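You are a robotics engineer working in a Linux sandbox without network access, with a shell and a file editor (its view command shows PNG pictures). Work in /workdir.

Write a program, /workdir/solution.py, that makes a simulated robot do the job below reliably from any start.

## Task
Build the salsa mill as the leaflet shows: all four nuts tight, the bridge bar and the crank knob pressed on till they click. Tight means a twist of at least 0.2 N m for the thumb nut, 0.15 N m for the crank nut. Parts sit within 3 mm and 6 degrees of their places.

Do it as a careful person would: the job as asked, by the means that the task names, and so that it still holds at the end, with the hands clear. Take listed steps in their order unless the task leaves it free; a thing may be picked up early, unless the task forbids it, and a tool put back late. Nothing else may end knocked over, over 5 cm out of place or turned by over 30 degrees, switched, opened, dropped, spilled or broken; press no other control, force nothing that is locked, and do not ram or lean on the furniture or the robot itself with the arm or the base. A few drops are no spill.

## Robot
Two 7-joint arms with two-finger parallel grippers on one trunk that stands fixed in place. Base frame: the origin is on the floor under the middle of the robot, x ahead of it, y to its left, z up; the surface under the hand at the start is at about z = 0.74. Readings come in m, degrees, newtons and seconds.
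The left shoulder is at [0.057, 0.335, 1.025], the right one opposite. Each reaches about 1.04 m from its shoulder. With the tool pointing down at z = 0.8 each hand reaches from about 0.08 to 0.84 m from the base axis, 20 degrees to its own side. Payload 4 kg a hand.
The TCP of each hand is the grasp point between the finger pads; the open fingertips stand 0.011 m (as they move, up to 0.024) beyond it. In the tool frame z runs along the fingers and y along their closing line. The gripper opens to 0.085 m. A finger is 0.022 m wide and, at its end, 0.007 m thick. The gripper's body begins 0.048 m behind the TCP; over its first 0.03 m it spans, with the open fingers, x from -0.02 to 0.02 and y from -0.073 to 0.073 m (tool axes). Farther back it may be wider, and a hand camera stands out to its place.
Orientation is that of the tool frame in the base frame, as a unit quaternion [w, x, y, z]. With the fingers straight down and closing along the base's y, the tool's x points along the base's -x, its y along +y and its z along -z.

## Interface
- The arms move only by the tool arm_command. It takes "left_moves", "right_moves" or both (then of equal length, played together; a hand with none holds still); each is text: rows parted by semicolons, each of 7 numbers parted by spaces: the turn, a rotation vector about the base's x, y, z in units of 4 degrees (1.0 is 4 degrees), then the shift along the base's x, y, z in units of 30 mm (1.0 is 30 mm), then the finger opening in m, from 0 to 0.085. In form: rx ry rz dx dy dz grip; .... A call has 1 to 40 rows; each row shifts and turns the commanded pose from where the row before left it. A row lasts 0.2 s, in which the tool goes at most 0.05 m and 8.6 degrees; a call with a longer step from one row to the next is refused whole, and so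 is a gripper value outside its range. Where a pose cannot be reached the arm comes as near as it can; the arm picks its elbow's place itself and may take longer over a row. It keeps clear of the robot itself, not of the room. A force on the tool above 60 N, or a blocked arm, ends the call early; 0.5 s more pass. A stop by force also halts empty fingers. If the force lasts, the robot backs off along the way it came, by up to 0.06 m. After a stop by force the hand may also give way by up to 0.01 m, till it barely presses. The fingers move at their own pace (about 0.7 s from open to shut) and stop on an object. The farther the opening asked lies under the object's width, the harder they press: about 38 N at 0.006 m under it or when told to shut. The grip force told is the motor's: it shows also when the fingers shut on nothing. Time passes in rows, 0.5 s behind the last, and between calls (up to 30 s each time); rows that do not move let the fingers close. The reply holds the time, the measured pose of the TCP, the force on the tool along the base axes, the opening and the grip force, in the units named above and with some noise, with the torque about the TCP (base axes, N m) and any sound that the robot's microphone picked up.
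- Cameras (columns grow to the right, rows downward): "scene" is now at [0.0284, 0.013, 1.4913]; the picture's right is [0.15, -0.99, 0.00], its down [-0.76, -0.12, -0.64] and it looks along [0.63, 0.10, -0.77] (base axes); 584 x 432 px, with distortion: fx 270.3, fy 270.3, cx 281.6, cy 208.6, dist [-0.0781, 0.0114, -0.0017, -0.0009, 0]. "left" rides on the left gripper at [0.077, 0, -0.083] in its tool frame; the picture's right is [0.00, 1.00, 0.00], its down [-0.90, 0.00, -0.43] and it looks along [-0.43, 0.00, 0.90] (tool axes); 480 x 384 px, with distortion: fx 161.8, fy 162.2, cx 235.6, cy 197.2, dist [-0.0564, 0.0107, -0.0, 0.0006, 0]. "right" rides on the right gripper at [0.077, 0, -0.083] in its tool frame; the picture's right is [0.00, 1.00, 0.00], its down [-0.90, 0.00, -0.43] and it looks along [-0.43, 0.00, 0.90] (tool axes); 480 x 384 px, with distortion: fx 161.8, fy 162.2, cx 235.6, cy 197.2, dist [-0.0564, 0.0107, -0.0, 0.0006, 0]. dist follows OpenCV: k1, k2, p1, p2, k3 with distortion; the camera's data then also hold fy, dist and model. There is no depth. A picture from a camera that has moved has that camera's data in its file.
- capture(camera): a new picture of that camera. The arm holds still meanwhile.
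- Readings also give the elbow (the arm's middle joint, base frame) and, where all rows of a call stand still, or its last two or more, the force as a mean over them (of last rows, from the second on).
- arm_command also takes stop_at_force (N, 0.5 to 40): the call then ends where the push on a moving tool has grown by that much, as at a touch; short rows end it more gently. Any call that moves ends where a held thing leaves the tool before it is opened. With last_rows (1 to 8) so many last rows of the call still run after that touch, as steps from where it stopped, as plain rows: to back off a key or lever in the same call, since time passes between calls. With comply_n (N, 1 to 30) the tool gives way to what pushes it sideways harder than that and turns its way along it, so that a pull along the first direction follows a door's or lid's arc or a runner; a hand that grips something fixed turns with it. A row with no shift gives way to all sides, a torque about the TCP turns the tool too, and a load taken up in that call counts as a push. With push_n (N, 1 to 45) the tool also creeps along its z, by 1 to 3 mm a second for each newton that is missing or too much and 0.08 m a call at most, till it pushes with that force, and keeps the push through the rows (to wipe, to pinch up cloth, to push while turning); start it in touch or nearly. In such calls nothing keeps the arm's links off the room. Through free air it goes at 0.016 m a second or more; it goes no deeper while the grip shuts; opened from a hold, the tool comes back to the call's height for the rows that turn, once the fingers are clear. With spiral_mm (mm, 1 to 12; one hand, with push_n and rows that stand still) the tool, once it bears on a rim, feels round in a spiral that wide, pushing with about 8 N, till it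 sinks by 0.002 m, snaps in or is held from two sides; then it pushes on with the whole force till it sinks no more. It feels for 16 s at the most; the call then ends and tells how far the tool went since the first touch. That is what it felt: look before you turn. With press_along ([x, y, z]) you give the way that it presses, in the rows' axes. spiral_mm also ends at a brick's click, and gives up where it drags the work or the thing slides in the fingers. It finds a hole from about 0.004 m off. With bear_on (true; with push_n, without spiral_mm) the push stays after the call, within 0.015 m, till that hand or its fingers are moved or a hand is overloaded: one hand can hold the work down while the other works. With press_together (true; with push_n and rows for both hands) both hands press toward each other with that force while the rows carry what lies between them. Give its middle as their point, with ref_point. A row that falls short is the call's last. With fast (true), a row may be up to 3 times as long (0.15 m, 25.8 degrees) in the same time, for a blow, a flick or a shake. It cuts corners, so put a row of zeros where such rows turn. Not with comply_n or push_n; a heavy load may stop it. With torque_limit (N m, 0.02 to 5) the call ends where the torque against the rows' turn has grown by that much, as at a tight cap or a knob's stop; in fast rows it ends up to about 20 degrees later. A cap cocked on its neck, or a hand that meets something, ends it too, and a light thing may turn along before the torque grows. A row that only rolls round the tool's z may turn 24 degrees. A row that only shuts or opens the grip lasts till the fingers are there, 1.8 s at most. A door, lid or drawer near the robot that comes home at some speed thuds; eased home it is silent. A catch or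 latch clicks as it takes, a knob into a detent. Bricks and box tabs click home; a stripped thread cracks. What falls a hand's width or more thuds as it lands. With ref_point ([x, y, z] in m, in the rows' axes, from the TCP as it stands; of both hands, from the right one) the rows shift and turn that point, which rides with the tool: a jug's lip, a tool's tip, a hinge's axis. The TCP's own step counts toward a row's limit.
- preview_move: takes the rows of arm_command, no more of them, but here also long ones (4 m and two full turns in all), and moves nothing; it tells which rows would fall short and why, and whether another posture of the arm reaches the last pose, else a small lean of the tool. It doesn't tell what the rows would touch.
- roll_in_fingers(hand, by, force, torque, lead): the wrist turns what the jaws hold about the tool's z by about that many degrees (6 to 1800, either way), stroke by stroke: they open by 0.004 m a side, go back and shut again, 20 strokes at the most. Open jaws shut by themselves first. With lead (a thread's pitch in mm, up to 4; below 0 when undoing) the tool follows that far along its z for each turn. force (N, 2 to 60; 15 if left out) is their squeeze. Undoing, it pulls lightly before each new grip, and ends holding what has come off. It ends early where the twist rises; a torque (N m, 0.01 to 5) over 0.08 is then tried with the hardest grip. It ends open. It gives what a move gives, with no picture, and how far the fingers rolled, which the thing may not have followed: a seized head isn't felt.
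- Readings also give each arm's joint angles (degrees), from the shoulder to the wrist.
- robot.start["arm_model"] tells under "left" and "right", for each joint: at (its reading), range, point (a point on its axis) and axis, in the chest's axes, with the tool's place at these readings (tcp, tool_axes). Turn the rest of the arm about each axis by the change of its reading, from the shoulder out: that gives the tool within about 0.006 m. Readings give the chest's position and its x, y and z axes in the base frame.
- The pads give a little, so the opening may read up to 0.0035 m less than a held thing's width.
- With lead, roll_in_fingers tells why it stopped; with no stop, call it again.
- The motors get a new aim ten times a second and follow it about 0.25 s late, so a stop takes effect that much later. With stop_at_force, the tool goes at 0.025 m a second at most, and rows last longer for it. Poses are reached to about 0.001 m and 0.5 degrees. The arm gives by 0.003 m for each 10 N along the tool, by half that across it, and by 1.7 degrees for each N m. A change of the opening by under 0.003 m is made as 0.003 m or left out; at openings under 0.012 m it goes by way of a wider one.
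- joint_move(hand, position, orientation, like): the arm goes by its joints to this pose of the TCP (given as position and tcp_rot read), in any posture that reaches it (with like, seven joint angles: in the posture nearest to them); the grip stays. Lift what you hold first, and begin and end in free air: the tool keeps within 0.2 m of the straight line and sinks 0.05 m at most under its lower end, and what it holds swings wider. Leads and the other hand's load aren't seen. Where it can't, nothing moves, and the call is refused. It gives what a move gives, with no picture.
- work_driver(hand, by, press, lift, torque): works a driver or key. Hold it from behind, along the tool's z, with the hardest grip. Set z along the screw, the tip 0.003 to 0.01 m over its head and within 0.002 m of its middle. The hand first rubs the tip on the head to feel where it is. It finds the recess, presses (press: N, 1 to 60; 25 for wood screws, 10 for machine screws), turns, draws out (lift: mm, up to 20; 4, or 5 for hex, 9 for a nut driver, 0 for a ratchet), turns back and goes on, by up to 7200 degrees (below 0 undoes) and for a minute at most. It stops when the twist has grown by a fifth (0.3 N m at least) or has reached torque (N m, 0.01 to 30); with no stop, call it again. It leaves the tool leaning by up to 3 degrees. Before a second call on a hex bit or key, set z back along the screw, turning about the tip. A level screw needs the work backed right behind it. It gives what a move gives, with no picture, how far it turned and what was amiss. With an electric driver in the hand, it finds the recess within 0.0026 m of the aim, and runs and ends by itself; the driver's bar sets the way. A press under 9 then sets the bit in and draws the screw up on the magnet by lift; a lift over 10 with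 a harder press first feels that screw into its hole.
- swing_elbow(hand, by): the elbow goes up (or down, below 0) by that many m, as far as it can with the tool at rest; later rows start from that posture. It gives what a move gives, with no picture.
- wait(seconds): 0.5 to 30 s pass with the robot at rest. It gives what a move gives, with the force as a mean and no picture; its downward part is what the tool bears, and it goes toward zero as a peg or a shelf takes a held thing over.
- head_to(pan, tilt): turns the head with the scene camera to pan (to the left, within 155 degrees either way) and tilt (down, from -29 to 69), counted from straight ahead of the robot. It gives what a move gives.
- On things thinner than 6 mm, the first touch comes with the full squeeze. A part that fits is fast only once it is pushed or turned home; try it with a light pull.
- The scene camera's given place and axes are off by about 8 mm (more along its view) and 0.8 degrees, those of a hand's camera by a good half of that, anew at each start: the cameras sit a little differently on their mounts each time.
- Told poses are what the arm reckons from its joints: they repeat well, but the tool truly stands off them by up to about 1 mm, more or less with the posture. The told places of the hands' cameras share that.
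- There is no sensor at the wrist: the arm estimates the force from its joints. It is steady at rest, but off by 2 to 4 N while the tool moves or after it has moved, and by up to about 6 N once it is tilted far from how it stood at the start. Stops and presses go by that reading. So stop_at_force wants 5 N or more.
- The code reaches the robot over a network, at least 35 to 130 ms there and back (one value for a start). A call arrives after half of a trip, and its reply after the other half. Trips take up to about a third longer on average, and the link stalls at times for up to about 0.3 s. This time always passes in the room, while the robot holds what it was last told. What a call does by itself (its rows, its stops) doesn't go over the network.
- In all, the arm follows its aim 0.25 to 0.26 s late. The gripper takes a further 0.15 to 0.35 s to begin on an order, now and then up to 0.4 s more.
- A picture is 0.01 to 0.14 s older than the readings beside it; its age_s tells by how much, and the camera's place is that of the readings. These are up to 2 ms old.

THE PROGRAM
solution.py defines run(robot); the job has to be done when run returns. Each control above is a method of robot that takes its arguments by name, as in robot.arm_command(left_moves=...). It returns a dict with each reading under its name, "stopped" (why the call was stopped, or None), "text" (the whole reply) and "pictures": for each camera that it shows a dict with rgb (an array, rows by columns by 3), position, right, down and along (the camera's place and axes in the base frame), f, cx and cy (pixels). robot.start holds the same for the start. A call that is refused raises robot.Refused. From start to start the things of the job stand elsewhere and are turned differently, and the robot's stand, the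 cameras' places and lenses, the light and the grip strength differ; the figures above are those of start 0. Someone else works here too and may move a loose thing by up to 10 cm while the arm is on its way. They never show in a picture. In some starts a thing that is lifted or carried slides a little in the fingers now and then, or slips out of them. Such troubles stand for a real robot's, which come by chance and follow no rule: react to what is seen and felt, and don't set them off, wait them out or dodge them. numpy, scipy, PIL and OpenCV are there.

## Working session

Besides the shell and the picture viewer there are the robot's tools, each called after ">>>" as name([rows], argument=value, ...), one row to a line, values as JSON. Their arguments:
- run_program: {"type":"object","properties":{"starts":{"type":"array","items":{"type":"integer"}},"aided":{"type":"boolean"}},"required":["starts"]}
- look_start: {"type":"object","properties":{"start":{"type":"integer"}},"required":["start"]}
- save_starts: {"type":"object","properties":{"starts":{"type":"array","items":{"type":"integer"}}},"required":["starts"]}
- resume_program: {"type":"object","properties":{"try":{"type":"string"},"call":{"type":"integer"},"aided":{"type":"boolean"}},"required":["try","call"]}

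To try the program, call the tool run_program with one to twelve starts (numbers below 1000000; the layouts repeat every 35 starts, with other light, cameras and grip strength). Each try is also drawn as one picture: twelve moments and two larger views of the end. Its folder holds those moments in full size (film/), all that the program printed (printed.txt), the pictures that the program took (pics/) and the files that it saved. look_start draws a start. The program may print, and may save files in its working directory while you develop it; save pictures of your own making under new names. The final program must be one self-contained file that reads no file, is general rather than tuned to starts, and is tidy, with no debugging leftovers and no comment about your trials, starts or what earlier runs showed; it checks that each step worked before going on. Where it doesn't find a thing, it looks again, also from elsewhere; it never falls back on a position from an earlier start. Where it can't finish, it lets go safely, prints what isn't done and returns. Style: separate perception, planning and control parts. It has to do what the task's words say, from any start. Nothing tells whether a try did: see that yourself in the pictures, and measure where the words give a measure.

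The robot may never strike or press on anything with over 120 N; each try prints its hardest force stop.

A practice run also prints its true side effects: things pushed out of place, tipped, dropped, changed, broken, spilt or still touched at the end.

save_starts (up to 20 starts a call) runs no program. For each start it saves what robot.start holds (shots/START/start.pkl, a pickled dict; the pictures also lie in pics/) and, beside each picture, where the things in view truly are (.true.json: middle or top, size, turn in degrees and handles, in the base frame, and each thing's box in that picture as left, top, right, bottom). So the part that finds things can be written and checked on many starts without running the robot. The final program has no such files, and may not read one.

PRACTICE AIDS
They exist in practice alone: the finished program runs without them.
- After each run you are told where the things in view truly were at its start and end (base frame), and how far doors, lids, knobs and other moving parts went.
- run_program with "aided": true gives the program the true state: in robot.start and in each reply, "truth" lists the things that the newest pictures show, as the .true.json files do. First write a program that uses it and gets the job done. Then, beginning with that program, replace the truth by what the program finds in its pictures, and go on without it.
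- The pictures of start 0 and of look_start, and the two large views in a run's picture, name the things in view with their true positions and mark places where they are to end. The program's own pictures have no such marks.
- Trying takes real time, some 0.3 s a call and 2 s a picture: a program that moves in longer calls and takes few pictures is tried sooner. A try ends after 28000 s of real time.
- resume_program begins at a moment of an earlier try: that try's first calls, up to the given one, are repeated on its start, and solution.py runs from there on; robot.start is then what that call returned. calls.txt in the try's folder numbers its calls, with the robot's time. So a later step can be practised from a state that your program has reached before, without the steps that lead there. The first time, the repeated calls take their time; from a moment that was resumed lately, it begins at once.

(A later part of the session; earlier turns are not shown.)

```bash
cd /workdir && cat src/n_plan.py src/m_grasps.py
```

```text
# ======================================================================================
# Planning: what to do with which hand
# ======================================================================================

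FULL_OPENING = 0.085
PICK_LIFT = 0.04
HOVER = 0.022
SQUEEZES = (0.0, 2.5 * MM)  # how far the hand may be planned to push past things


class Seat:
    """Where a thing is to be set down: at one of these offsets from a host, or from the origin if there is none.

    It meets the host `engage` above the seat, and slides home by itself from `slack` above it.
    """

    def __init__(self, host, offsets, engage=0.0, slack=3 * MM):
        self.host, self.offsets, self.engage, self.slack = host, offsets, engage, slack

    def goal(self, offset):
        return self.host.pose @ offset if self.host else offset

    def nearest_goal(self, thing):
        """Of the poses that count as seated, the one most like the thing's."""
        return min(map(self.goal, self.offsets), key=lambda goal: misplacement(thing, goal))

    def is_near(self, thing):
        return norm(thing.pose.p - self.nearest_goal(thing).p) < 0.01

    def would_take(self, thing, goal):
        """Whether a thing that is let go where it is would end up at the goal."""
        offset = thing.pose.p - goal.p
        return norm(offset[:2]) < 4 * MM and offset[2] < self.slack + 2 * MM and thing.pose.tilt < goal.tilt + 12


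def seat_on(host, z, engage, slack, at=(0, 0), yaws=range(0, 360, 15)):
    """A seat on a part of the mill, from measures in millimetres."""
    return Seat(host, [upright(np.r_[at, z] * MM, yaw) for yaw in yaws], engage * MM, slack * MM)


def misplacement(thing, goal):
    """How far a thing is from a goal; up to 1 it counts as being there."""
    def error(pose):
        angle = turn_between(pose, goal) if thing.kind.period else angle_between(pose.axis, goal.axis)
        return np.hypot(norm(pose.p - goal.p) / (3.5 * MM), angle / (8 if thing.kind.shape.radius < 0.06 else 5))
    return min(map(error, alike_poses(thing)))


class Transfer:
    """A plan to grasp a thing, which stands at `start`, with an arm and to set it down at an offset of a seat."""

    def __init__(self, arm, thing, start, grasp, seat, offset):
        self.arm, self.thing, self.start, self.grasp, self.seat, self.offset = arm, thing, start, grasp, seat, offset
        self.opening = self.cost = None

    def resembles(self, other):
        mine, theirs = self.start @ self.grasp.tool, other.start @ other.grasp.tool
        return self.arm is other.arm and norm(mine.p - theirs.p) < 0.012 and turn_between(mine, theirs) < 25

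    def key_poses(self):
        pick, place = self.start @ self.grasp.tool, self.seat.goal(self.offset) @ self.grasp.tool
        return [backed_off(pick), pick, pick.raised(PICK_LIFT), place.raised(self.seat.engage + HOVER), place,
                backed_off(place)]


def pose_key(pose):
    return np.round(np.r_[pose.p * 2000, pose.R[:, 1:].ravel() * 100]).astype(int).tobytes()


class Planner:
    """Chooses arms, grasps, viewpoints and paths. Its costs are about 1 for each thing that is slightly awkward."""

    def __init__(self, scene, arms):
        self.scene, self.arms = scene, arms
        self.keep_clear, self.failed = [], []

    def room(self, without=None):
        return Room([thing for thing in self.scene.things if thing is not without])

    def strain(self, arm, tool):
        """The arm's strain, with its wrist kept over the table and on its own side."""
        wrist = tool.p - arm.reach.hand * tool.axis
        crossing = -arm.side * wrist[1]
        if not self.scene.low[1] - 0.08 < wrist[1] < self.scene.high[1] + 0.08 or crossing > 0.22 or wrist[0] < 0.17:
            return np.inf
        return arm.reach.strain(tool) + (max(crossing, 0) / 0.15) ** 2 + (max(0.27 - wrist[0], 0) / 0.07) ** 2

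    def effort(self, arm, tool, rise):
        """The cost of working at a pose, if nothing were in the way."""
        lean = angle_between(tool.axis, -UP)
        if lean > 70:
            return np.inf
        poses = tool, tool.raised(rise), backed_off(tool)
        return sum(self.strain(arm, pose) for pose in poses) / 2 + (lean / 50) ** 2

    @staticmethod
    def crowding(room, tool, width, opening, own, squeeze=0.0):
        """The cost of how near the hand comes to things: open along its axis, shut straight up and down."""
        others = room.around(tool.p)
        both = np.vstack([others, own])
        tests = [(tool, opening, both), (tool, width, others),
                 *[(backed_off(tool, back), opening, both) for back in (0.013, 0.026, 0.04)],
                 *[(tool.raised(rise), width, others) for rise in (0.02, 0.045, 0.08, 0.12)],
                 *[(backed_off(tool).raised(rise), opening, both) for rise in (0.03, 0.07)]]
        gap = np.inf
        for test in tests:
            gap = min(gap, room.gap(*test))
            if gap < -squeeze:
                return np.inf
        return (max(3 * MM - gap, 0) / (1.7 * MM)) ** 2 + (max(7 * MM - gap, 0) / (6 * MM)) ** 2

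    def transfers(self, thing, seat, squeeze=0.0, room=None, held=None):
        """Yields ways to bring a thing to a seat, best first. A thing in hand is given with its (arm, grasp)."""
        room, efforts, crowdings = room or self.room(thing), {}, {}
        rise, cloud = seat.engage + HOVER, thing.kind.shape.cloud
        if held:
            picks = [(0.0, held[0], thing.pose, held[1])]
        else:
            picks = [(grasp.cost + self.effort(arm, start @ grasp.tool, PICK_LIFT), arm, start, grasp)
                     for start in alike_poses(thing) for grasp in grasps(thing.kind)
                     if start.R[2] @ grasp.tool.axis < -0.34 for arm in self.arms]
        queue, order = [], itertools.count()

        def add_goals(cost, arm, start, grasp, opening):
            roll = arm.reach.posture(start @ grasp.tool)[4]
            for offset in seat.offsets:
                tool = seat.goal(offset) @ grasp.tool
                key = arm, pose_key(tool)
                if key not in efforts:
                    efforts[key] = self.effort(arm, tool, rise), arm.reach.posture(tool)[4]
                plan = Transfer(arm, thing, start, grasp, seat, offset)
                plan.opening = opening
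                push(cost + efforts[key][0] + abs(efforts[key][1] - roll) / 250, check_goal, plan)

        def check_pick(cost, arm, start, grasp):
            cost += 2 * sum(map(Transfer(arm, thing, start, grasp, seat, None).resembles, self.failed))
            for penalty, gap in ((0, 7 * MM), (0.5, 4.5 * MM), (1.0, 3 * MM)):
                opening = max(grasp.width + 2 * gap, 0.013)
                crowding = self.crowding(room, start @ grasp.tool, grasp.width, opening, start.apply(cloud), squeeze)
                if crowding < 1 or gap == 3 * MM or np.isfinite(crowding) and penalty:
                    return push(cost + penalty + crowding, add_goals, arm, start, grasp, opening)

        def check_goal(cost, plan):
            goal = seat.goal(plan.offset)
            key = pose_key(goal @ plan.grasp.tool)
            if key not in crowdings:
                crowdings[key] = self.crowding(room, goal @ plan.grasp.tool, plan.grasp.width,
                                               release_opening(plan.grasp.width), goal.apply(cloud), squeeze)
            push(cost + crowdings[key], None, plan)

        def push(cost, step, *arguments):
            if cost < 14:
                heapq.heappush(queue, (cost, next(order), step, arguments))

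        for cost, *pick in picks:
            push(cost, *((add_goals, *pick, None) if held else (check_pick, *pick)))
        while queue:
            cost, _, step, arguments = heapq.heappop(queue)
            if step:
                step(cost, *arguments)
            else:
                arguments[0].cost = cost
                yield arguments[0]

    def spare_seat(self, thing, up, toward=None):
        """A seat on free ground near a thing, or on its way to a point, where it rests with this direction up."""
        room, radius = self.room(thing), thing.kind.shape.radius
        resting, outline = top_view(thing.kind, tuple(up))[:2]
        x, y = np.moveaxis(room.places, 2, 0)
        margin = np.min([x - self.scene.low[0], y - self.scene.low[1], self.scene.high[1] - y], axis=0)
        free = np.min([room.free_radius(), margin - 0.015,
                       *[norm(room.places - point[:2], axis=2) - 0.125 for point in self.keep_clear]], axis=0)
        cost = (norm(room.places - (thing.middle if toward is None else (thing.middle + toward) / 2)[:2], axis=2)
                + 2 * np.maximum(np.abs(x - 0.52) - 0.08, 0) + 5 * np.maximum(radius + 0.035 - free, 0)
                + np.where(free > norm(outline[:, :2], axis=1).max() + 0.006, 0, np.inf))
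        offsets = []
        for _ in range(3):
            cell = np.unravel_index(np.argmin(cost), cost.shape)
            if np.isfinite(cost[cell]):
                offsets += [upright([*room.places[cell], room.floor[cell]], yaw) @ resting for yaw in range(0, 360, 30)]
            cost[norm(room.places - room.places[cell], axis=2) < 0.1] = np.inf
        return Seat(None, offsets)

    def spare_seats(self, thing, toward=None):
        """Seats to put a thing aside on: upright, or on its side if it is far from upright now."""
        sideways = [up for up in thing.kind.rests if abs(up[2]) < 0.2 and thing.pose.axis[2] < 0.5]
        return (self.spare_seat(thing, up, toward) for up in [UP] + sideways[:1])

    def ways_aside(self, thing, held=None):
        """Yields ways to put a thing on free ground; at last also those that brush past other things."""
        for squeeze in SQUEEZES:
            for seat in self.spare_seats(thing):
                yield from itertools.islice(self.transfers(thing, seat, squeeze, held=held), 4)

    def regrasps(self, thing, seat, squeeze):
        """Moves to free ground from where a thing is easier to bring to its seat; they bear the cost of both."""
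        room, plans = self.room(thing), []
        for spare in self.spare_seats(thing, seat.goal(seat.offsets[0]).p):
            goals = []
            for plan in itertools.islice(self.transfers(thing, spare, squeeze, room), 200):
                goal = spare.goal(plan.offset)
                if len(goals) < 5 and all(norm(goal.p - other.p) > 0.05 or angle_between(goal.axis, other.axis) > 50
                                          for other in goals):
                    goals.append(goal)
                    onward = next(self.transfers(Thing(thing.kind, goal), seat, squeeze, room), None)
                    if onward or goal.tilt < thing.pose.tilt - 30:
                        plan.cost += 2.5 + (onward.cost if onward else 8)
                        plans.append(plan)
        return plans

    def next_moves(self, thing, seat):
        """Yields moves that bring a thing nearer to its seat, best first.

        They go straight to the seat, or to a spare place to grasp it anew, or clear a neighbour out of the way.
        """
        for squeeze in SQUEEZES:
            direct = list(itertools.islice(self.transfers(thing, seat, squeeze), 6))
            yield from (plan for plan in direct if plan.cost < 5)
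            yield from sorted([plan for plan in direct if plan.cost >= 5] + self.regrasps(thing, seat, squeeze),
                              key=lambda plan: plan.cost)
            for other in self.scene.loose():
                if other is not thing and other.near(thing, 0.04) and not squeeze:
                    room = Room([third for third in self.scene.things if third not in (thing, other)])
                    if any(next(self.transfers(thing, place, room=room), None)
                           for place in (seat, *self.spare_seats(thing))):
                        self.keep_clear.append(thing.middle)
                        yield from self.ways_aside(other)

    def upright_tools(self, point, opening, own, arms=None, yaws=None):
        """(cost, arm, tool) for the fingertips at a point with the tool upright, best first."""
        room = Room([thing for thing in self.scene.things if thing is not own])
        options = []
        for arm, yaw in itertools.product(arms or self.arms, yaws or range(0, 360, 15)):
            tool = Pose(point + UP * tip_depth(opening), tool_rotation(yaw))
            cost = self.effort(arm, tool, 0.02) + abs(arm.reach.posture(tool)[4]) / 100
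            if np.isfinite(cost):
                cost += self.crowding(room, tool, opening, opening, np.zeros((0, 3)), 2 * MM)
            options.append((cost + norm((point - arm.reach.shoulder)[:2]) * 5, arm, tool))
        return sorted((option for option in options if np.isfinite(option[0])), key=lambda option: option[0])

    def nearest_arm(self, point):
        return min(self.arms, key=lambda arm: norm(point - arm.reach.shoulder))

    def viewpoints(self, arm, point, distance, count):
        """Poses in free air from which an arm's camera sees a point from well apart."""
        room, body = self.room(arm.load and arm.load.thing), arm.body(FULL_OPENING)
        outward, options = (point - arm.reach.shoulder) * [1, 1, 0], []
        for yaw, lean in itertools.product(range(0, 360, 20), (0,) if arm.load else (0, 20, 38)):
            tool = backed_off(Pose(point, tool_rotation(yaw, lean_toward(outward, lean))), distance)
            lift = max(room.lift_needed(tool, body), 0)
            tool = tool.raised(lift)
            for pull in (0, 0.04, 0.08, 0.14):
                near = tool.shifted(-unit(outward) * pull)
                near = near.raised(max(room.lift_needed(near, body), 0))
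                cost = self.strain(arm, near) + lean / 40 + (near.p[2] - tool.p[2] + lift + pull) / 0.04
                if np.isfinite(cost):
                    options.append((cost, near, near.apply(NOMINAL_MOUNT.p) - point, arm.reach.posture(near)[4]))
                    break
        chosen, roll = [], arm.roll
        for _ in range(count if options else 0):
            best = min(options, key=lambda option: option[0] + abs(option[3] - roll) / 200 + sum(
                (max(48 - angle_between(option[2], other[2]), 0) / 14) ** 2 for other in chosen))
            chosen.append(best)
            roll = best[3]
        return [option[1] for option in chosen]

    def path(self, arm, target, opening):
        """Waypoints from above an arm's pose to above a target that pass over all things, as low as that allows."""
        room, body, start = self.room(arm.load and arm.load.thing), arm.body(opening), arm.pose
        straight = [start] + arm.reach.route(start, arm.roll, [target], 0.03, 7)
        inward = unit((arm.reach.shoulder - (start.p + target.p) / 2) * [1, 1, 0])
        options = []
        for pull in (0, 0.08, 0.16, -0.08):
            poses = [pose.shifted(inward * pull * np.sin(np.pi * i / (len(straight) - 1)))
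                     for i, pose in enumerate(straight)]
            lows = np.array([pose.p[2] + room.lift_needed(pose, body) for pose in poses])
            if not arm.load:
                far = norm((target.p - start.p)[:2]) > 0.12
                lows[1:-1] = np.max([lows, [pose.p[2] for pose in poses], [far * 0.87] * len(poses)], axis=0)[1:-1]
            lows = ndimage.maximum_filter1d(lows, 3)
            lows[[0, -1]] = np.maximum(lows[[0, -1]], [start.p[2], target.p[2]])
            heights = np.minimum(np.maximum.accumulate(lows), np.maximum.accumulate(lows[::-1])[::-1])
            poses = [pose.raised(height - pose.p[2]) for pose, height in zip(poses, heights)]
            beyond = sum(not arm.reach.shortest < arm.reach.posture(pose)[0] < arm.reach.longest for pose in poses)
            options.append((beyond + abs(pull) + 1.5 * heights.max(), pull, poses))
            if not beyond and not pull and heights.max() < max(start.p[2], target.p[2]) + 0.05:
                break
        return min(options)[2]

    def crank_holds(self, crank):
        """(cost, arm, tool) for fingers that straddle the pin of a crank at this pose from outside, best first."""
        options = []
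        for arm, swing, lean in itertools.product(self.arms, (0, -15, 15, -30, 30), (55, 65)):
            outward = heading(crank.yaw + swing)
            R = tool_rotation(azimuth(outward) + 180, lean_toward(-outward, lean))
            tool = backed_off(Pose(crank.apply(np.array([64, 2.8, 22]) * MM), R), 0.012)
            cost = (self.strain(arm, tool) + self.strain(arm, backed_off(tool, 0.05)) + abs(swing) / 25 + lean / 50
                    + abs(wrap(azimuth(outward) - 105 * arm.side)) / 40)
            options.append((cost, arm, tool))
        return sorted(options, key=lambda option: option[0])

    def ring_yaws(self, base):
        """The ring's yaws on the base that leave the crank where one hand can hold it, best first."""
        costs = {yaw: self.crank_holds(base.pose @ upright(UP * 0.181, yaw))[0][0] for yaw in (0, 120, 240)}
        return [yaw for yaw in sorted(costs, key=costs.get) if costs[yaw] <= min(costs.values()) + 0.7]

    def mill_site(self, base):
        """Where the base should stand for upright hands to reach all its nuts; None if they do so already."""
        def spare_reach(points, z):
            wrists = np.concatenate([points, np.full((*points.shape[:-1], 1), z)], axis=-1)
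            return np.array([arm.reach.longest - norm(wrists + UP * arm.reach.hand - arm.reach.shoulder, axis=-1)
                             for arm in self.arms])

        def shortfall(centres, angles):
            rods = centres[:, None] + ROD_CIRCLE * MM * np.array([heading(angle)[:2] for angle in angles])
            return 0.02 - np.minimum(spare_reach(rods, 0.925).max(0).min(1), spare_reach(centres, 0.985).min(0))

        here = base.pose.p[:2]
        if shortfall(here[None], base.pose.yaw + np.array([90, 210, 330]))[0] <= 0:
            return None
        sites = here + np.stack(np.meshgrid(np.arange(-0.28, 0, 0.01), np.arange(-0.1, 0.101, 0.01)), -1).reshape(-1, 2)
        sites = sites[sites[:, 0] > self.scene.low[0] + 0.1]
        cost = norm(sites - here, axis=1) + 6 * np.maximum(shortfall(sites, range(0, 360, 20)) + 0.015, 0)
        for board in self.room().boards:
            ways = [np.c_[here + (sites - here) * share, np.full(len(sites), BOARD_Z)] for share in (0.25, 0.5, 0.75, 1)]
            gaps = np.min([board.kind.shape.bodies[0].distance(board.pose.local(way)) for way in ways], axis=0)
            cost += 2 * np.maximum(0.125 - gaps, 0) + 6 * np.maximum(0.1 - gaps, 0)
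        return np.r_[sites[np.argmin(cost)], base.pose.p[2]] if len(sites) else None


def release_opening(width):
    return max(width + 9 * MM, 0.014)


# ======================================================================================
# Planning: grasps
# ======================================================================================

class Grasp:
    """A pose of the tool in a thing's frame, with the point that is pinched and the width there."""

    def __init__(self, tool, pinched, width, cost=0.0):
        self.tool, self.pinched, self.width, self.cost = tool, pinched, width, cost


def pinches(centre, closing, up, width, length, depths, leans, cost=0.0):
    """Grasps that close on a line of this length, which runs along `up` through the centre.

    The fingers come from above or leaning about the closing direction, and their tips pass the centre by a depth.
    """
    centre, width = np.array(centre, float) * MM, width * MM
    line = centre + np.linspace(-0.5, 0.5, 21)[:, None] * length * MM * up
    for side, lean, (rank, depth) in itertools.product((1, -1), leans, enumerate(depths)):
        along = turn(closing, lean) @ -up
        R = np.array([cross(side * closing, along), side * closing, along]).T
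        tips = Pose(centre + along * depth * MM, R)
        x, _, z = tips.local(line).T
        touching = ((np.abs(x) < 10.5 * MM) & (z < -MM) & (z > -0.036)).mean() * length
        if touching >= 4:
            yield Grasp(tips.shifted(-along * tip_depth(width)), centre, width,
                        cost + 0.5 * rank + max(1 - touching / min(length, 10), 0))


def round_pinches(centre, width, length, depths, most_lean=90, cost=0.0):
    leans = [lean for lean in range(-most_lean, most_lean + 1, 15) if lean > -180]
    for angle in range(0, 180, 15):
        yield from pinches(centre, heading(angle), UP, width, length, depths, leans, cost)


def wall_pinches(radius, z, slope, width, length, depths, leans):
    for angle in range(0, 360, 10):
        swung = turn(heading(angle + 90), slope)
        yield from pinches(radius * heading(angle) + z * UP, swung @ heading(angle), swung @ UP, width, length, depths,
                           leans)


def end_pinches(height):
    """Grasps on the two ends of a round thing that lies on its side."""
    for up in (X_AXIS, -X_AXIS):
        yield from pinches((0, 0, height / 2), UP, up, height, 12, (6, 2), (0, -25, 25), 1.0)


@functools.cache
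def grasps(kind):
    flat_leans = range(-45, 46, 15)
    families = {
        BASE: [round_pinches((*at, 50), 8, 30, (10,), 45) for at in RODS],
        BOWL: [wall_pinches(48.2, 46, 0, 4.8, 22, (9, 4), (0, -15, 15))],
        LEG: [round_pinches((0, 0, 84), 21.6, 32, (12, 5, 0))],
        RING: [wall_pinches(63, 4, 0, 16, 8, (10, 6, 2.5), (0, -15, 15, -30, 30))],
        THUMB_NUT: [round_pinches((0, 0, 11), 25, 10, (6, 3, 0), 180), end_pinches(16)],
        HOPPER: [wall_pinches(60.4, 42, 16.6, 5, 32, (13, 7), (0, -15, 15))],
        SIEVE: [round_pinches((0, 0, 15), 15.4, 18, (8, 4), 45)],
        ROTOR: [round_pinches((0, 0, 48), 12.4, 32, (12, 5, 0, -3))],
        SPRING: [round_pinches((0, 0, 12), 19.6, 20, (7, 3, 0)), end_pinches(22)],
        BAR: [pinches((x, 0, 4), Y_AXIS, UP, 26, 8, (9, 5, 2.5), flat_leans, abs(x) / 25) for x in (0, -22, 22)],
        CRANK: [*[pinches((x, 0, 4), Y_AXIS, UP, 22, 8, (6.5, 4, 2.5), flat_leans) for x in (14, 32)],
                round_pinches((64, 0, 22), 7.4, 16, (6, 2), cost=3)],
        KNOB: [round_pinches((0, 0, 35.5), 28, 5, (9, 5.5, 3), 180), end_pinches(44)],
        CRANK_NUT: [round_pinches((0, 0, 11), 26.4, 10, (6, 3, 0), 180), end_pinches(16)],
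    }
    return list(itertools.chain(*families[kind]))


def alike_poses(thing):
    """The poses under which a thing is grasped: round ones with their y level, reversible ones also reversed."""
    poses = [thing.pose]
    if thing.kind.either_end:
        poses.append(thing.pose.turned(turn(thing.pose.R[:, 0], 180), thing.middle))
    if not thing.kind.period:
        poses = [pose @ upright((0, 0, 0), azimuth(pose.R[2])) if 1 < pose.tilt < 179 else pose for pose in poses]
    return poses


def backed_off(tool, distance=0.04):
    return tool.shifted(-distance * tool.axis)
```

```bash
cd /workdir && cat src/a_geometry.py src/b_shapes.py src/c_models.py
```

```text
"""Builds the salsa mill shown on the leaflet with two arms and their hand cameras.

The file has five parts: geometry, the shapes of the things, perception, planning and
control, followed by the steps of the job. Lengths are in metres and angles in degrees,
except in the tables of shapes, which are in millimetres.
"""
import functools
import heapq
import itertools

import cv2
import numpy as np
from scipy import ndimage
from scipy.optimize import least_squares
from scipy.spatial import cKDTree
from scipy.spatial.transform import Rotation

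# ======================================================================================
# Geometry
# ======================================================================================

MM = 0.001
X_AXIS, Y_AXIS, UP = np.eye(3)
TOOL_DOWN = np.diag([-1.0, 1.0, -1.0])


def norm(v, axis=None):
    return np.linalg.norm(v, axis=axis)


def unit(v):
    v = np.asarray(v, float)
    return v / np.maximum(np.linalg.norm(v, axis=-1, keepdims=True), 1e-12)


def wrap(angle, period=360.0):
    return (angle + period / 2) % period - period / 2


def heading(angle):
    return np.array([np.cos(np.radians(angle)), np.sin(np.radians(angle)), 0.0])


def azimuth(v):
    return np.degrees(np.arctan2(v[1], v[0]))


def cross(a, b):
    """The cross product of two single vectors."""
    return np.array([a[1] * b[2] - a[2] * b[1], a[2] * b[0] - a[0] * b[2], a[0] * b[1] - a[1] * b[0]])


def angle_between(a, b):
    return np.degrees(np.arctan2(norm(cross(a, b)), np.dot(a, b)))


def spin(rotvec):
    """Rotation matrix of a rotation vector in radians."""
    return cv2.Rodrigues(np.asarray(rotvec, float))[0]


def rotvec_of(R):
    return Rotation.from_matrix(R).as_rotvec()


def turn_angle(R):
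    return np.degrees(np.arccos(np.clip((np.trace(R) - 1) / 2, -1, 1)))


def turn(axis, angle):
    return spin(unit(axis) * np.radians(angle))


def shortest_turn(a, b):
    """The least rotation that takes direction a to direction b."""
    axis = cross(a, b)
    if norm(axis) < 1e-9:
        axis = cross(a, X_AXIS if abs(a[0]) < 0.9 else Y_AXIS)
    return turn(axis, angle_between(a, b))


class Pose:
    """A rigid placement: position p and rotation matrix R."""

    def __init__(self, p=(0, 0, 0), R=None):
        self.p = np.array(p, float)
        self.R = np.eye(3) if R is None else np.array(R, float)

    def __matmul__(self, other):
        return Pose(self.p + self.R @ other.p, self.R @ other.R)

    def inverse(self):
        return Pose(-self.R.T @ self.p, self.R.T)

    def apply(self, points):
        return np.asarray(points, float) @ self.R.T + self.p

    def local(self, points):
        return (np.asarray(points, float) - self.p) @ self.R

    def shifted(self, by):
        return Pose(self.p + by, self.R)

    def raised(self, by):
        return self.shifted(UP * by)

    def turned(self, R, about=None):
        about = self.p if about is None else about
        return Pose(about + R @ (self.p - about), R @ self.R)

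    @property
    def axis(self):
        return self.R[:, 2]

    @property
    def tilt(self):
        return angle_between(self.axis, UP)

    @property
    def yaw(self):
        return azimuth((shortest_turn(self.axis, UP) @ self.R)[:, 0])


def upright(p, yaw=0.0):
    return Pose(p, turn(UP, yaw))


def turn_between(a, b):
    """The angle by which two poses differ."""
    return turn_angle(a.R @ b.R.T)


# ======================================================================================
# Shapes
# ======================================================================================

class Lathe:
    """A body of revolution about a line parallel to z; its (radius, z) outline runs anticlockwise."""

    def __init__(self, outline, at=(0, 0)):
        self.outline = np.array(outline, float) * MM
        self.at = np.array([at[0], at[1], 0.0]) * MM
        start, end = self.outline, np.roll(self.outline, -1, axis=0)
        self.normals = unit((end - start)[:, ::-1] * [1, -1])
        real = (start[:, 0] > 0) | (end[:, 0] > 0)
        self.start, self.end, self.face_normals = start[real], end[real], self.normals[real]

    def ring(self, radius, z, step):
        count = max(10, int(2 * np.pi * radius / step))
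        angles = (np.arange(count) + 0.5) * 2 * np.pi / count
        outward = np.c_[np.cos(angles), np.sin(angles), np.zeros(count)]
        return self.at + outward * radius + UP * z, outward

    def creases(self, step):
        """Points, tangents and the normals of the two faces along each sharp edge."""
        for (radius, z), before, after in zip(self.outline, np.roll(self.normals, 1, axis=0), self.normals):
            if radius > 0 and before @ after < 0.995:
                points, outward = self.ring(radius, z, step)
                yield (points, np.cross(UP, outward), outward * before[0] + UP * before[1],
                       outward * after[0] + UP * after[1])

    def silhouettes(self, eye, step):
        """Points, tangents and normals of the lines where the curved faces turn away from the eye."""
        eye = eye - self.at
        for a, b, (n_r, n_z) in zip(self.start, self.end, self.face_normals):
            length = norm(b - a)
            if n_r < 0.3 or length < 2 * MM:
                continue
            cosine = (a[0] - (eye[2] - a[1]) * n_z / n_r) / max(norm(eye[:2]), 1e-9)
            if abs(cosine) > 0.98:
                continue
            count = max(1, int(length / step))
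            radius, z = (a + (b - a) * ((np.arange(count) + 0.5) / count)[:, None]).T
            for side in (-1, 1):
                outward = heading(azimuth(eye) + side * np.degrees(np.arccos(cosine)))
                tangent = (outward * (b - a)[0] + UP * (b - a)[1]) / length
                yield (self.at + radius[:, None] * outward + z[:, None] * UP, np.tile(tangent, (count, 1)),
                       np.tile(outward * n_r + UP * n_z, (count, 1)))

    def first_hit(self, eye, rays):
        """For each ray, the multiple of it at which it first meets the body (inf if it never does)."""
        eye = eye - self.at
        (r0, z0), (r1, z1) = self.start.T, self.end.T
        flat = np.abs(z1 - z0) < 1e-7
        dd, de, dz = (rays[:, :2] ** 2).sum(1)[:, None], (rays[:, :2] @ eye[:2])[:, None], rays[:, 2:]
        ee = eye[:2] @ eye[:2]
        best = np.full(len(rays), np.inf)
        with np.errstate(all="ignore"):
            if flat.any():
                t = (z0[flat] - eye[2]) / dz
                r2 = dd * t * t + 2 * de * t + ee
                hit = (t > 0) & (r2 >= np.minimum(r0, r1)[flat] ** 2) & (r2 <= np.maximum(r0, r1)[flat] ** 2)
                best = np.where(hit, t, np.inf).min(1)
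            r0, z0, r1, z1 = r0[~flat], z0[~flat], r1[~flat], z1[~flat]
            slope = (r1 - r0) / (z1 - z0)
            at_eye = r0 + slope * (eye[2] - z0)
            a, b, c = dd - (slope * dz) ** 2, de - at_eye * slope * dz, ee - at_eye ** 2
            root = np.sqrt(b * b - a * c)
            for t in ((-b - root) / a, (-b + root) / a):
                z = eye[2] + t * dz
                hit = (t > 0) & (z >= np.minimum(z0, z1)) & (z <= np.maximum(z0, z1))
                best = np.minimum(best, np.where(hit, t, np.inf).min(1))
        return best

    def surface(self, step):
        rings = []
        for a, b in zip(self.start, self.end):
            for share in np.linspace(0, 1, int(norm(b - a) / step) + 1, endpoint=False):
                rings.append(self.ring(*(a + (b - a) * share), step)[0])
        return np.vstack(rings)


class Box:
    """A cuboid, given by its middle, its full size and its rotation."""

    def __init__(self, middle, size, R=None):
        self.pose = Pose(np.array(middle, float) * MM, R)
        self.half = np.array(size, float) * MM / 2

    def creases(self, step):
        R = self.pose.R
        for i, j, k in ((0, 1, 2), (1, 2, 0), (2, 0, 1)):
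            count = int(2 * self.half[i] / step)
            along = ((np.arange(count) + 0.5) / max(count, 1) * 2 - 1)[:, None] * self.half[i] * R[:, i]
            for sign_j, sign_k in itertools.product((-1, 1), repeat=2):
                n_j, n_k = sign_j * R[:, j], sign_k * R[:, k]
                points = self.pose.p + along + n_j * self.half[j] + n_k * self.half[k]
                yield points, np.tile(R[:, i], (count, 1)), np.tile(n_j, (count, 1)), np.tile(n_k, (count, 1))

    def silhouettes(self, eye, step):
        return ()

    def first_hit(self, eye, rays):
        eye, rays = self.pose.local(eye), rays @ self.pose.R
        with np.errstate(all="ignore"):
            one, other = (-self.half - eye) / rays, (self.half - eye) / rays
        enter, leave = np.minimum(one, other).max(1), np.maximum(one, other).min(1)
        return np.where((enter <= leave) & (enter > 0), enter, np.inf)

    def surface(self, step):
        ticks = [np.linspace(-h, h, int(2 * h / step) + 2) for h in self.half]
        grid = np.stack(np.meshgrid(*ticks), axis=-1).reshape(-1, 3)
        return self.pose.apply(grid[(np.abs(grid) > self.half - 1e-9).any(1)])

    def distance(self, points):
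        beyond = np.abs(self.pose.local(points)) - self.half
        return norm(np.maximum(beyond, 0), axis=1) + np.minimum(beyond.max(1), 0)

    def corners(self):
        return self.pose.apply(np.array(list(itertools.product((-1, 1), repeat=3))) * self.half)


def tube(inner, outer, z0, z1, at=(0, 0)):
    return Lathe([(inner, z0), (outer, z0), (outer, z1), (inner, z1)], at)


def pin(radius, z0, z1, at=(0, 0), chamfer=0.0):
    top = [(radius, z1 - chamfer), (radius - chamfer, z1)] if chamfer else [(radius, z1)]
    return Lathe([(0, z0), (radius, z0), *top, (0, z1)], at)


class Shape:
    """A rigid thing: solid bodies, and openings whose top edges show on its upper faces."""

    def __init__(self, bodies, openings=(), step=2.0):
        self.bodies, self.step = list(bodies), step * MM
        edges = [edge for body in self.bodies for edge in body.creases(self.step)]
        for opening in openings:
            edges += [(p, t, np.tile(UP, (len(p), 1)), np.tile(UP, (len(p), 1)))
                      for p, t, n1, n2 in opening.creases(self.step * 0.6)
                      if len(p) and max(n1[0, 2], n2[0, 2]) > 0.9]
        self.points, self.tangents, self.normals_1, self.normals_2 = map(np.vstack, zip(*edges))
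        self.cloud = np.vstack([body.surface(max(self.step, 4 * MM)) for body in self.bodies])
        self.middle = (self.cloud.min(0) + self.cloud.max(0)) / 2
        self.radius = norm(self.cloud - self.middle, axis=1).max()

    def first_hit(self, eye, rays):
        hits = np.full(len(rays), np.inf)
        near = norm(np.cross(unit(rays), self.middle - eye), axis=1) < self.radius + MM
        if near.any():
            hits[near] = np.min([body.first_hit(eye, rays[near]) for body in self.bodies], axis=0)
        return hits

    def edges(self, eye):
        """The edges that an eye sees: points, tangents, outward normals and which of them are outlines."""
        to_eye = unit(eye - self.points)
        facing_1, facing_2 = (self.normals_1 * to_eye).sum(1), (self.normals_2 * to_eye).sum(1)
        outline = (facing_1 > 0.02) != (facing_2 > 0.02)
        sharp = ((self.normals_1 * self.normals_2).sum(1) < 0.9) | (self.normals_1[:, 2] + self.normals_2[:, 2] > 1.999)
        keep = outline | (sharp & (facing_1 > 0.02))
        parts = [(self.points[keep], self.tangents[keep], unit(self.normals_1 + self.normals_2)[keep], outline[keep])]
        parts += [(*line, np.ones(len(line[0]), bool))
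                  for body in self.bodies for line in body.silhouettes(eye, self.step)]
        points, tangents, normals, outline = map(np.concatenate, zip(*parts))
        seen = self.first_hit(eye, points + normals * 0.3 * MM - eye) > 1
        return points[seen], tangents[seen], normals[seen], outline[seen]


def unhidden(eye, points, others):
    """Which points an eye sees past some (shape, pose) pairs."""
    seen = np.ones(len(points), bool)
    for shape, pose in others:
        if seen.any():
            local_eye = pose.local(eye)
            seen[seen] = shape.first_hit(local_eye, pose.local(points[seen]) - local_eye) > 0.99
    return seen


class Assembly:
    """Posed shapes taken as one rigid shape, in the frame of the first."""

    def __init__(self, parts):
        frame = parts[0][1].inverse()
        self.parts = [(shape, frame @ pose) for shape, pose in parts]
        self.middle = parts[0][0].middle

    def edges(self, eye):
        found = []
        for part in self.parts:
            shape, pose = part
            points, tangents, normals, outline = shape.edges(pose.local(eye))
            points = pose.apply(points)
            seen = unhidden(eye, points, [other for other in self.parts if other is not part])
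            found.append((points[seen], tangents[seen] @ pose.R.T, normals[seen] @ pose.R.T, outline[seen]))
        return map(np.concatenate, zip(*found))


# ======================================================================================
# The things of the job
# ======================================================================================

TABLE_Z, BOARD_Z = 0.740, 0.752
ROD_CIRCLE = 80
RODS = [tuple(ROD_CIRCLE * heading(angle)[:2]) for angle in (90, 210, 330)]

# Tones (brightness, redness, yellowness; see View.tones) with their spreads.
TONES = {"table": ((0, 0, 0), (0.22, 0.07, 0.09)), "wood": ((0.7, 0.23, 0.41), (0.25, 0.07, 0.09)),
         "red": ((0.2, 0.9, 0.28), (0.5, 0.25, 0.18)), "white": ((1.0, 0.01, 0.02), (0.35, 0.08, 0.1)),
         "steel": ((0.5, 0.04, 0.06), (0.35, 0.08, 0.12)), "black": ((-0.5, 0.05, 0.08), (0.25, 0.13, 0.2)),
         "brown": ((0.35, 0.28, 0.45), (0.3, 0.07, 0.1)), "yellow": ((0.35, 0.26, 1.2), (0.5, 0.1, 0.3)),
         "brass": ((0.35, 0.23, 0.82), (0.5, 0.1, 0.2))}


class Kind:
    """A sort of thing.

    period: the turn about its z that leaves it alike; 0 if it is round.
    rests: the ways it can lie, as tilt and azimuth of the direction in it that then points up; usual ones first.
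    roundish: seen from above it is so nearly round that its yaw takes a search of its own.
    either_end: it is alike upside down.
    """

    def __init__(self, name, tone, shape, period=0, rests=(0,), count=1, roundish=False, either_end=False):
        self.name, self.tone, self.shape, self.period, self.count = name, tone, shape, period, count
        self.roundish, self.either_end = roundish, either_end
        rests = [rest if isinstance(rest, tuple) else (rest, 0) for rest in rests]
        self.rests = [turn(UP, about) @ turn(Y_AXIS, tilt) @ UP for tilt, about in rests]


def nut_shape(bore, head):
    return Shape([Lathe([(bore, 0), (8, 0), (8, 6), (head, 6), (head, 16), (bore, 16)])], step=1.2)


def board_shape(middle, fittings):
    """A board with its pegs and blocks, in the frame of the part that lies 12 mm above it on those blocks."""
    return Shape([Box((*middle, -18), (310, 340, 12)), *fittings], step=6)


BASE = Kind("base", "white", Shape([
    Lathe([(0, 0), (97, 0), (100, 3.5), (100, 19.5), (0, 19.5)]), tube(39.3, 42.5, 19.5, 23.5),
    *[pin(4, 19.5, 148, at, 1.2) for at in RODS]], step=3), period=120, roundish=True)
BOWL = Kind("bowl", "white", Shape([
    Lathe([(0, 0), (36, 0), (50, 30), (50, 58), (46.4, 58), (46.4, 30), (31, 6), (0, 6)])], step=3), rests=(0, 65, 180))
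LEG = Kind("leg", "brown", Shape([tube(4.7, 10.8, 0, 100)]), rests=(0, 90), count=3, either_end=True)
RING = Kind("ring", "red", Shape([
    Lathe([(55, 0), (71, 0), (71, 8), (57, 8), (55, 6)]), *[tube(5, 12.6, 0, 8, at) for at in RODS],
    *[Box((x, y, 12), (6, 5, 8)) for x in (-67, 67) for y in (-10, 10)]], step=2.5),
    period=360, rests=(0, 180), roundish=True)
THUMB_NUT = Kind("thumb nut", "brass", nut_shape(4.4, 12.5), rests=(0, 90, 180), count=3)
HOPPER = Kind("hopper", "steel", Shape([
    Lathe([(43.6, 0), (52, 0), (54, 3), (54, 20), (61, 20), (61, 23), (57, 24), (67.6, 60), (64.5, 60), (51.2, 20),
           (51.2, 4), (43.6, 4)]),
    *[Box((x, 0, 58.5), (25, 23.6, 3)) for x in (-77.5, 77.5)], *[pin(3, 60, 74, (x, 0), 1) for x in (-80, 80)],
    *[Box((x, 0, 23), (14, 10, 5)) for x in (-64, 64)]], step=3),
    period=180, rests=(0, (70, 90), (168, 90)), roundish=True)
SIEVE = Kind("sieve", "white", Shape([pin(49.3, 0, 3), pin(7.7, 3, 26, chamfer=1.5)], step=2.5), rests=(0, 152))
ROTOR = Kind("rotor", "yellow", Shape([
    Lathe([(9.3, 0), (13, 0), (13, 30), (0, 30), (0, 26), (9.3, 26)]), pin(6.2, 30, 66), Box((0, 0, 70), (8, 8, 8)),
    pin(2.4, 74, 86, chamfer=0.7),
    *[Box((28 * side, 0, 8.6), (34, 25.8, 2.6), turn(X_AXIS, 32 * side)) for side in (-1, 1)]]),
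    period=180, rests=(0, (90, 90)))
SPRING = Kind("spring", "steel", Shape([tube(7.4, 9.8, 0, 22)], step=1.2), rests=(0, 90), either_end=True)
BAR = Kind("bar", "red", Shape([Box((0, 0, 4), (180, 26, 8))],
                               [pin(7.5, 0, 8), *[pin(3.7, 0, 8, (x, 0)) for x in (-80, 80)]]),
           period=180, rests=(0, (90, 90)), either_end=True)
CRANK = Kind("crank", "white", Shape([Box((32, 0, 4), (86, 22, 8)), pin(3.7, 8, 32, (64, 0), 1)],
                                     [Box((0, 0, 4), (9.3, 9.3, 8))], step=1.5),
             period=360, rests=(0, (99, 90), (99, -90), 162))
KNOB = Kind("knob", "red", Shape([
    Lathe([(4.5, 0), (10.3, 0), (10.8, 23), (14, 33), (14, 38), (8.5, 44), (0, 44), (0, 26), (4.5, 26)])], step=1.5),
    rests=(83.6, 0, 180))
CRANK_NUT = Kind("crank nut", "black", nut_shape(3.6, 13.2), rests=(0, 90, 180))
PARTS = [BASE, RING, BAR, HOPPER, BOWL, SIEVE, CRANK, LEG, ROTOR, KNOB, THUMB_NUT, CRANK_NUT, SPRING]

LEAFLET = Kind("leaflet", "white", Shape([Box((77, 0, 131), (4, 424, 302), turn(Y_AXIS, 30))], step=8), period=360)
BOARDS = {
    RING: Kind("ring's board", "wood", board_shape((51, -57), [
        *[pin(3, -12, 6, (x, -191)) for x in (-75, -15, 45)], *[pin(3, -12, 18, (175, y)) for y in (-41, 19, 79)],
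        *[Box(63 * heading(angle) - 6 * UP, (15, 15, 12)) for angle in (30, 150, 270)]]), period=360),
    BAR: Kind("bar's board", "wood", board_shape((60, 144), [
        pin(5, -12, 6, (46, 60)), pin(7, -12, 6, (161, 125)), pin(3, -12, 6, (180, 280)), pin(3, -12, 6, (180, 220)),
        *[Box((x, 0, -6), (12, 34, 12)) for x in (-47, 47, 135, 175)]]), period=360),
}
STORED_BESIDE = {RING: {LEG: [(175, y, -12) for y in (-41, 19, 79)]}, BAR: {CRANK: [(122, 0, 0)]}}


def tip_depth(opening):
    """How far the fingertips stand beyond the TCP; the fingers swing on links."""
    link = 57 * MM
    return 24.3 * MM - link + np.sqrt(link ** 2 - (opening / 2 - 6 * MM) ** 2)


def hand_boxes(opening):
    """The gripper with its camera and wrist as boxes in the tool frame; the two pads come first."""
    half, tip = opening / 2 / MM, tip_depth(opening) / MM
    pads, links = [], []
    for side in (-1, 1):
        pads.append(Box((0, side * (half + 3.6), tip - 19), (22, 7.2, 38)))
        links.append(Box((0, side * (half + 10), tip - 23), (22, 6.5, 36)))
        links.append(Box((0, side * (half + 16), tip - 47.5), (28, 30, 13)))
        for (y0, z0), (y1, z1), width in (((half + 27, tip - 50), (57 + half / 5, -62 - half * 0.6), 36),
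                                          ((half + 7, tip - 44), (13, -68), 39)):
            slant = turn(X_AXIS, np.degrees(np.arctan2(z1 - z0, side * (y1 - y0))))
            links.append(Box((0, side * (y0 + y1) / 2, (z0 + z1) / 2),
                             (width, np.hypot(y1 - y0, z1 - z0) + 10, 13), slant))
    body = [Box((0, 0, -60), (40, 58, 24)), Box((0, 0, -85), (40, 112, 30)), Box((0, 0, -130), (76, 76, 64)),
            Box((-44, 0, -102), (29, 36, 41)), Box((53, 0, -153), (40, 98, 30)), Box((0, 0, -250), (84, 84, 180)),
            Box((70, 0, -104), (56, 30, 44))]
    return pads + links + body
```

```bash
cd /workdir && cat tools/devx.py tools/tr.sh tools/ov.py tools/pl.py
```

```text
# ---- development only ----
import pickle, os, time
np.set_printoptions(precision=4, suppress=True, linewidth=170)
_call = Link.call
_N = [0, time.time()]
def _logged(self, name, **kw):
    r = _call(self, name, **kw)
    _N[0] += 1
    if r.get('truth'): self.truth = r['truth']
    with open('trace.txt', 'a') as f:
        if name == 'preview_move':
            if 'every row is in reach' not in r['text']: print(f"#{_N[0]} preview", r['text'][:400].replace('\n', ' | '), file=f)
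        elif name != 'capture':
            h = 'left' if 'left_moves' in kw or kw.get('hand') == 'left' else 'right' if 'right_moves' in kw or 'hand' in kw else getattr(self, 'h', 'left')
            self.h = h
            extra = [l for l in r['text'].split('\n') if not l.startswith(('left_', 'right_', 't:', 'chest', 'head', 'left joints allow', 'right joints allow'))]
            opts = ' '.join(f'{k[:4]}={v}' for k, v in kw.items() if not k.endswith('_moves') and k != 'hand')
            n = kw.get(h + '_moves', '').count(';') + 1
            print(f"#{_N[0]} t={r['t']:.0f} {h[0]} {name[:4]}{n} {opts} p={mm(r[h+'_position'], 1)} F={r[h+'_wrist_force']} Tz={r[h+'_torque'][2]} w={r[h+'_gripper_width']*1e3:.1f} q={[round(x) for x in r[h+'_joint angles']]}", extra or '', file=f)
        else:
            print(f"#{_N[0]} pic {kw['camera'][0]}", file=f)
    if name == 'capture':
        h = kw['camera']; os.makedirs('v', exist_ok=True); a = getattr(self, 'arms', {}).get(h)
        pickle.dump({'pic': r['pictures'][h], 'tcp': self.readings.get(h+'_position'), 'w': self.readings.get(h+'_gripper_width'), 'hand': h,
                     'mount': a and (a.camera.mount.p, a.camera.mount.R), 'grey': a and a.camera.grey, 'truth': r.get('truth'),
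                     'things': [(t.kind.name, t.pose.p, t.pose.R, t.host and _S[0].things.index(t.host)) for t in _S[0].things],
                     'bounds': (_S[0].low, _S[0].high),
                     'load': a and a.load and (_S[0].things.index(a.load.thing), a.load.hold.p, a.load.hold.R, a.load.pinched, a.load.width)}, open(f'v/{_N[0]:04d}.pkl', 'wb'))
    return r
Link.call = _logged
_init = Arm.__init__
def _init2(self, link, name, *a):
    _init(self, link, name, *a); link.arms = {**getattr(link, 'arms', {}), name: self}
Arm.__init__ = _init2
_S = []
_sinit = Scene.__init__
def _sinit2(self): _sinit(self); _S.append(self)
Scene.__init__ = _sinit2
def mm(v, d=0): return '(' + ' '.join(f'{x*1e3:.{d}f}' for x in np.ravel(v)) + ')'
def note(*a):
    with open('trace.txt', 'a') as f: print(f'== #{_N[0]} [{time.time()-_N[1]:.0f}/{time.process_time():.0f}]', *[str(x).replace('np.float64', '') for x in a], file=f)
#!/bin/bash
# compact trace: tr.sh RUN [from-line]
f=$(ls -d /workdir/runs/$1*/trace.txt | head -1)
tail -n +${2:-1} $f | grep -vE ' wait |settle' | sed -E "s/ q=\[[^]]*\]//; s/; the commanded pose now lies on the row's line, as far along as the tool got//; s/the force on the tool changed by as much as was asked/FORCE/; s/ \((left|right) hand\)//; s/arm_ +//; s/np.float64//g" | cut -c1-${3:-330}
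import sys; sys.path.insert(0,'/workdir/tools')
from lab import *
import argparse
a=argparse.ArgumentParser(); a.add_argument('run'); a.add_argument('n',nargs='+',type=int); a.add_argument('-k',default='base'); a.add_argument('-c',type=int,default=3); a.add_argument('-s',type=int,default=460); a.add_argument('-p',type=float,default=1.12); a.add_argument('-r',action='store_true'); a.add_argument('-g',type=float,default=1.15)
a=a.parse_args()
if os.path.exists('/workdir/view/m.png'): os.remove('/workdir/view/m.png')
ims=[]
for n in a.n:
    v,S,L=LS(a.run,n)
    c=[t for t in S.things if t.kind.name==a.k] or S.things
    t=L.thing if L and L.thing in c else min(c,key=lambda t:norm(t.middle-v.tool.p))
    items=[(t.kind.shape,t.pose)]+[(o.kind.shape,o.pose) for o in S.things if o is not t and o.near(t,0.02) and o.kind in PARTS]
    if a.r: ims.append(overlay(v,items,a.s,a.p,a.g,draw=False))
    ims.append(overlay(v,items,a.s,a.p,a.g))
show(ims,a.c)
import sys; sys.path.insert(0,'/workdir/tools')
from lab import *
import time
ALL={k.name:k for k in PARTS+[LEAFLET]+list(BOARDS.values())}
class FakeRobot:
    def __init__(s,n): s.start=pickle.load(open(f'/workdir/shots/{n}/start.pkl','rb'))
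def setup(s):
    S=Scene(); S.low,S.high,T=pickle.load(open(f'/tmp/scene{s}.pkl','rb')); S.things=[Thing(ALL[n],Pose(p,R)) for n,p,R in T]
    link=Link(FakeRobot(s)); arms=[Arm(link,'left'),Arm(link,'right')]
    return S,arms,Planner(S,arms)
if __name__=='__main__':
  for s in map(int,sys.argv[1:]):
    S,arms,P=setup(s); base=S.of(BASE)[0]; t0=time.time(); site=P.mill_site(base)
    out=f'{s}: base {mm(base.pose.p[:2])} front {S.low[0]:.2f} site {None if site is None else mm(site[:2])}'
    if site is not None:
        way=[base.pose.p+(site-base.pose.p)*k for k in np.linspace(0,1,8)]
        out+=' inway '+str([t.kind.name for t in S.loose() if min(norm((t.cloud-w)[:,:2],axis=1).min() for w in way)<0.115])
        out+=' boardgap '+str([round(1e3*min(b.kind.shape.bodies[0].distance(b.pose.local(np.array([[*w[:2],BOARD_Z]])))[0] for w in way)) for b in P.room().boards])
        P.keep_clear+=way
        for t in [t for t in S.loose() if min(norm((t.cloud-w)[:,:2],axis=1).min() for w in way)<0.115]:
            plan=next(P.ways_aside(t),None)
            if plan: t.pose=plan.seat.goal(plan.offset); out+=f' {t.kind.name}->{mm(t.pose.p)} c{plan.cost:.1f}'
            else: out+=' STUCK'
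        base.pose.p=site
    def install(kind,seat):
        global out
        thing=min(S.loose(kind),key=lambda t:norm(t.middle-seat.goal(seat.offsets[0]).p))
        for k in range(4):
            t1=time.time(); plan=next(P.next_moves(thing,seat),None)
            if plan is None: out+=f' | {kind.name} NONE'; break
            plan.thing.pose=plan.seat.goal(plan.offset)
            kp=plan.key_poses()
            if plan.cost>2.5 or plan.seat is not seat or time.time()-t1>4: out+=f' | {plan.thing.kind.name}{"" if plan.seat is seat else " ASIDE"} {plan.arm.name[0]} c{plan.cost:.1f} lean{angle_between(kp[1].axis,-UP):.0f}/{angle_between(kp[4].axis,-UP):.0f} {time.time()-t1:.0f}s'+('' if plan.seat is seat else mm(plan.thing.pose.p))
            if plan.seat is seat: break
        else: out+=' LOOP'
        if plan is None or plan.seat is not seat: thing.pose=seat.goal(seat.offsets[0])
        thing.host=seat.host; return thing
    install(BOWL,seat_on(base,19.5,4,3))
    for rod in RODS: install(LEG,seat_on(base,19.5,128.5,40,rod))
    yaws=P.ring_yaws(base); ring=install(RING,seat_on(base,120,28,15,yaws=yaws))
    for rod in RODS:
        n=install(THUMB_NUT,seat_on(base,135.5,12.5,8,rod)); n.pose=n.pose.raised(-.0075)
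        o=P.upright_tools(n.pose.apply(UP*.007),.038,n)
        if not o: out+=' | NOSCREW'
    hop=install(HOPPER,seat_on(ring,-12,20,2.5,yaws=(0,180))); sv=install(SIEVE,seat_on(hop,4,16,8))
    ro=install(ROTOR,seat_on(sv,3,23,15,yaws=[hop.pose.yaw-sv.pose.yaw+k for k in (0,180)])); install(SPRING,seat_on(ro,30,56,30))
    install(BAR,seat_on(hop,60,33,3,yaws=(0,180)))
    cr=install(CRANK,seat_on(ro,66,20,4,yaws=[180*round(wrap(ring.pose.yaw-ro.pose.yaw)/180)])); install(CRANK_NUT,seat_on(ro,80,6,4))
    c,a,t=P.crank_holds(cr.pose)[0]; out+=f' | hold {a.name[0]} az{cr.pose.yaw:.0f} c{c:.1f}'
    install(KNOB,seat_on(cr,8,24,14,(64,0)))
    print(out,f'| {time.time()-t0:.0f}s',flush=True)
```

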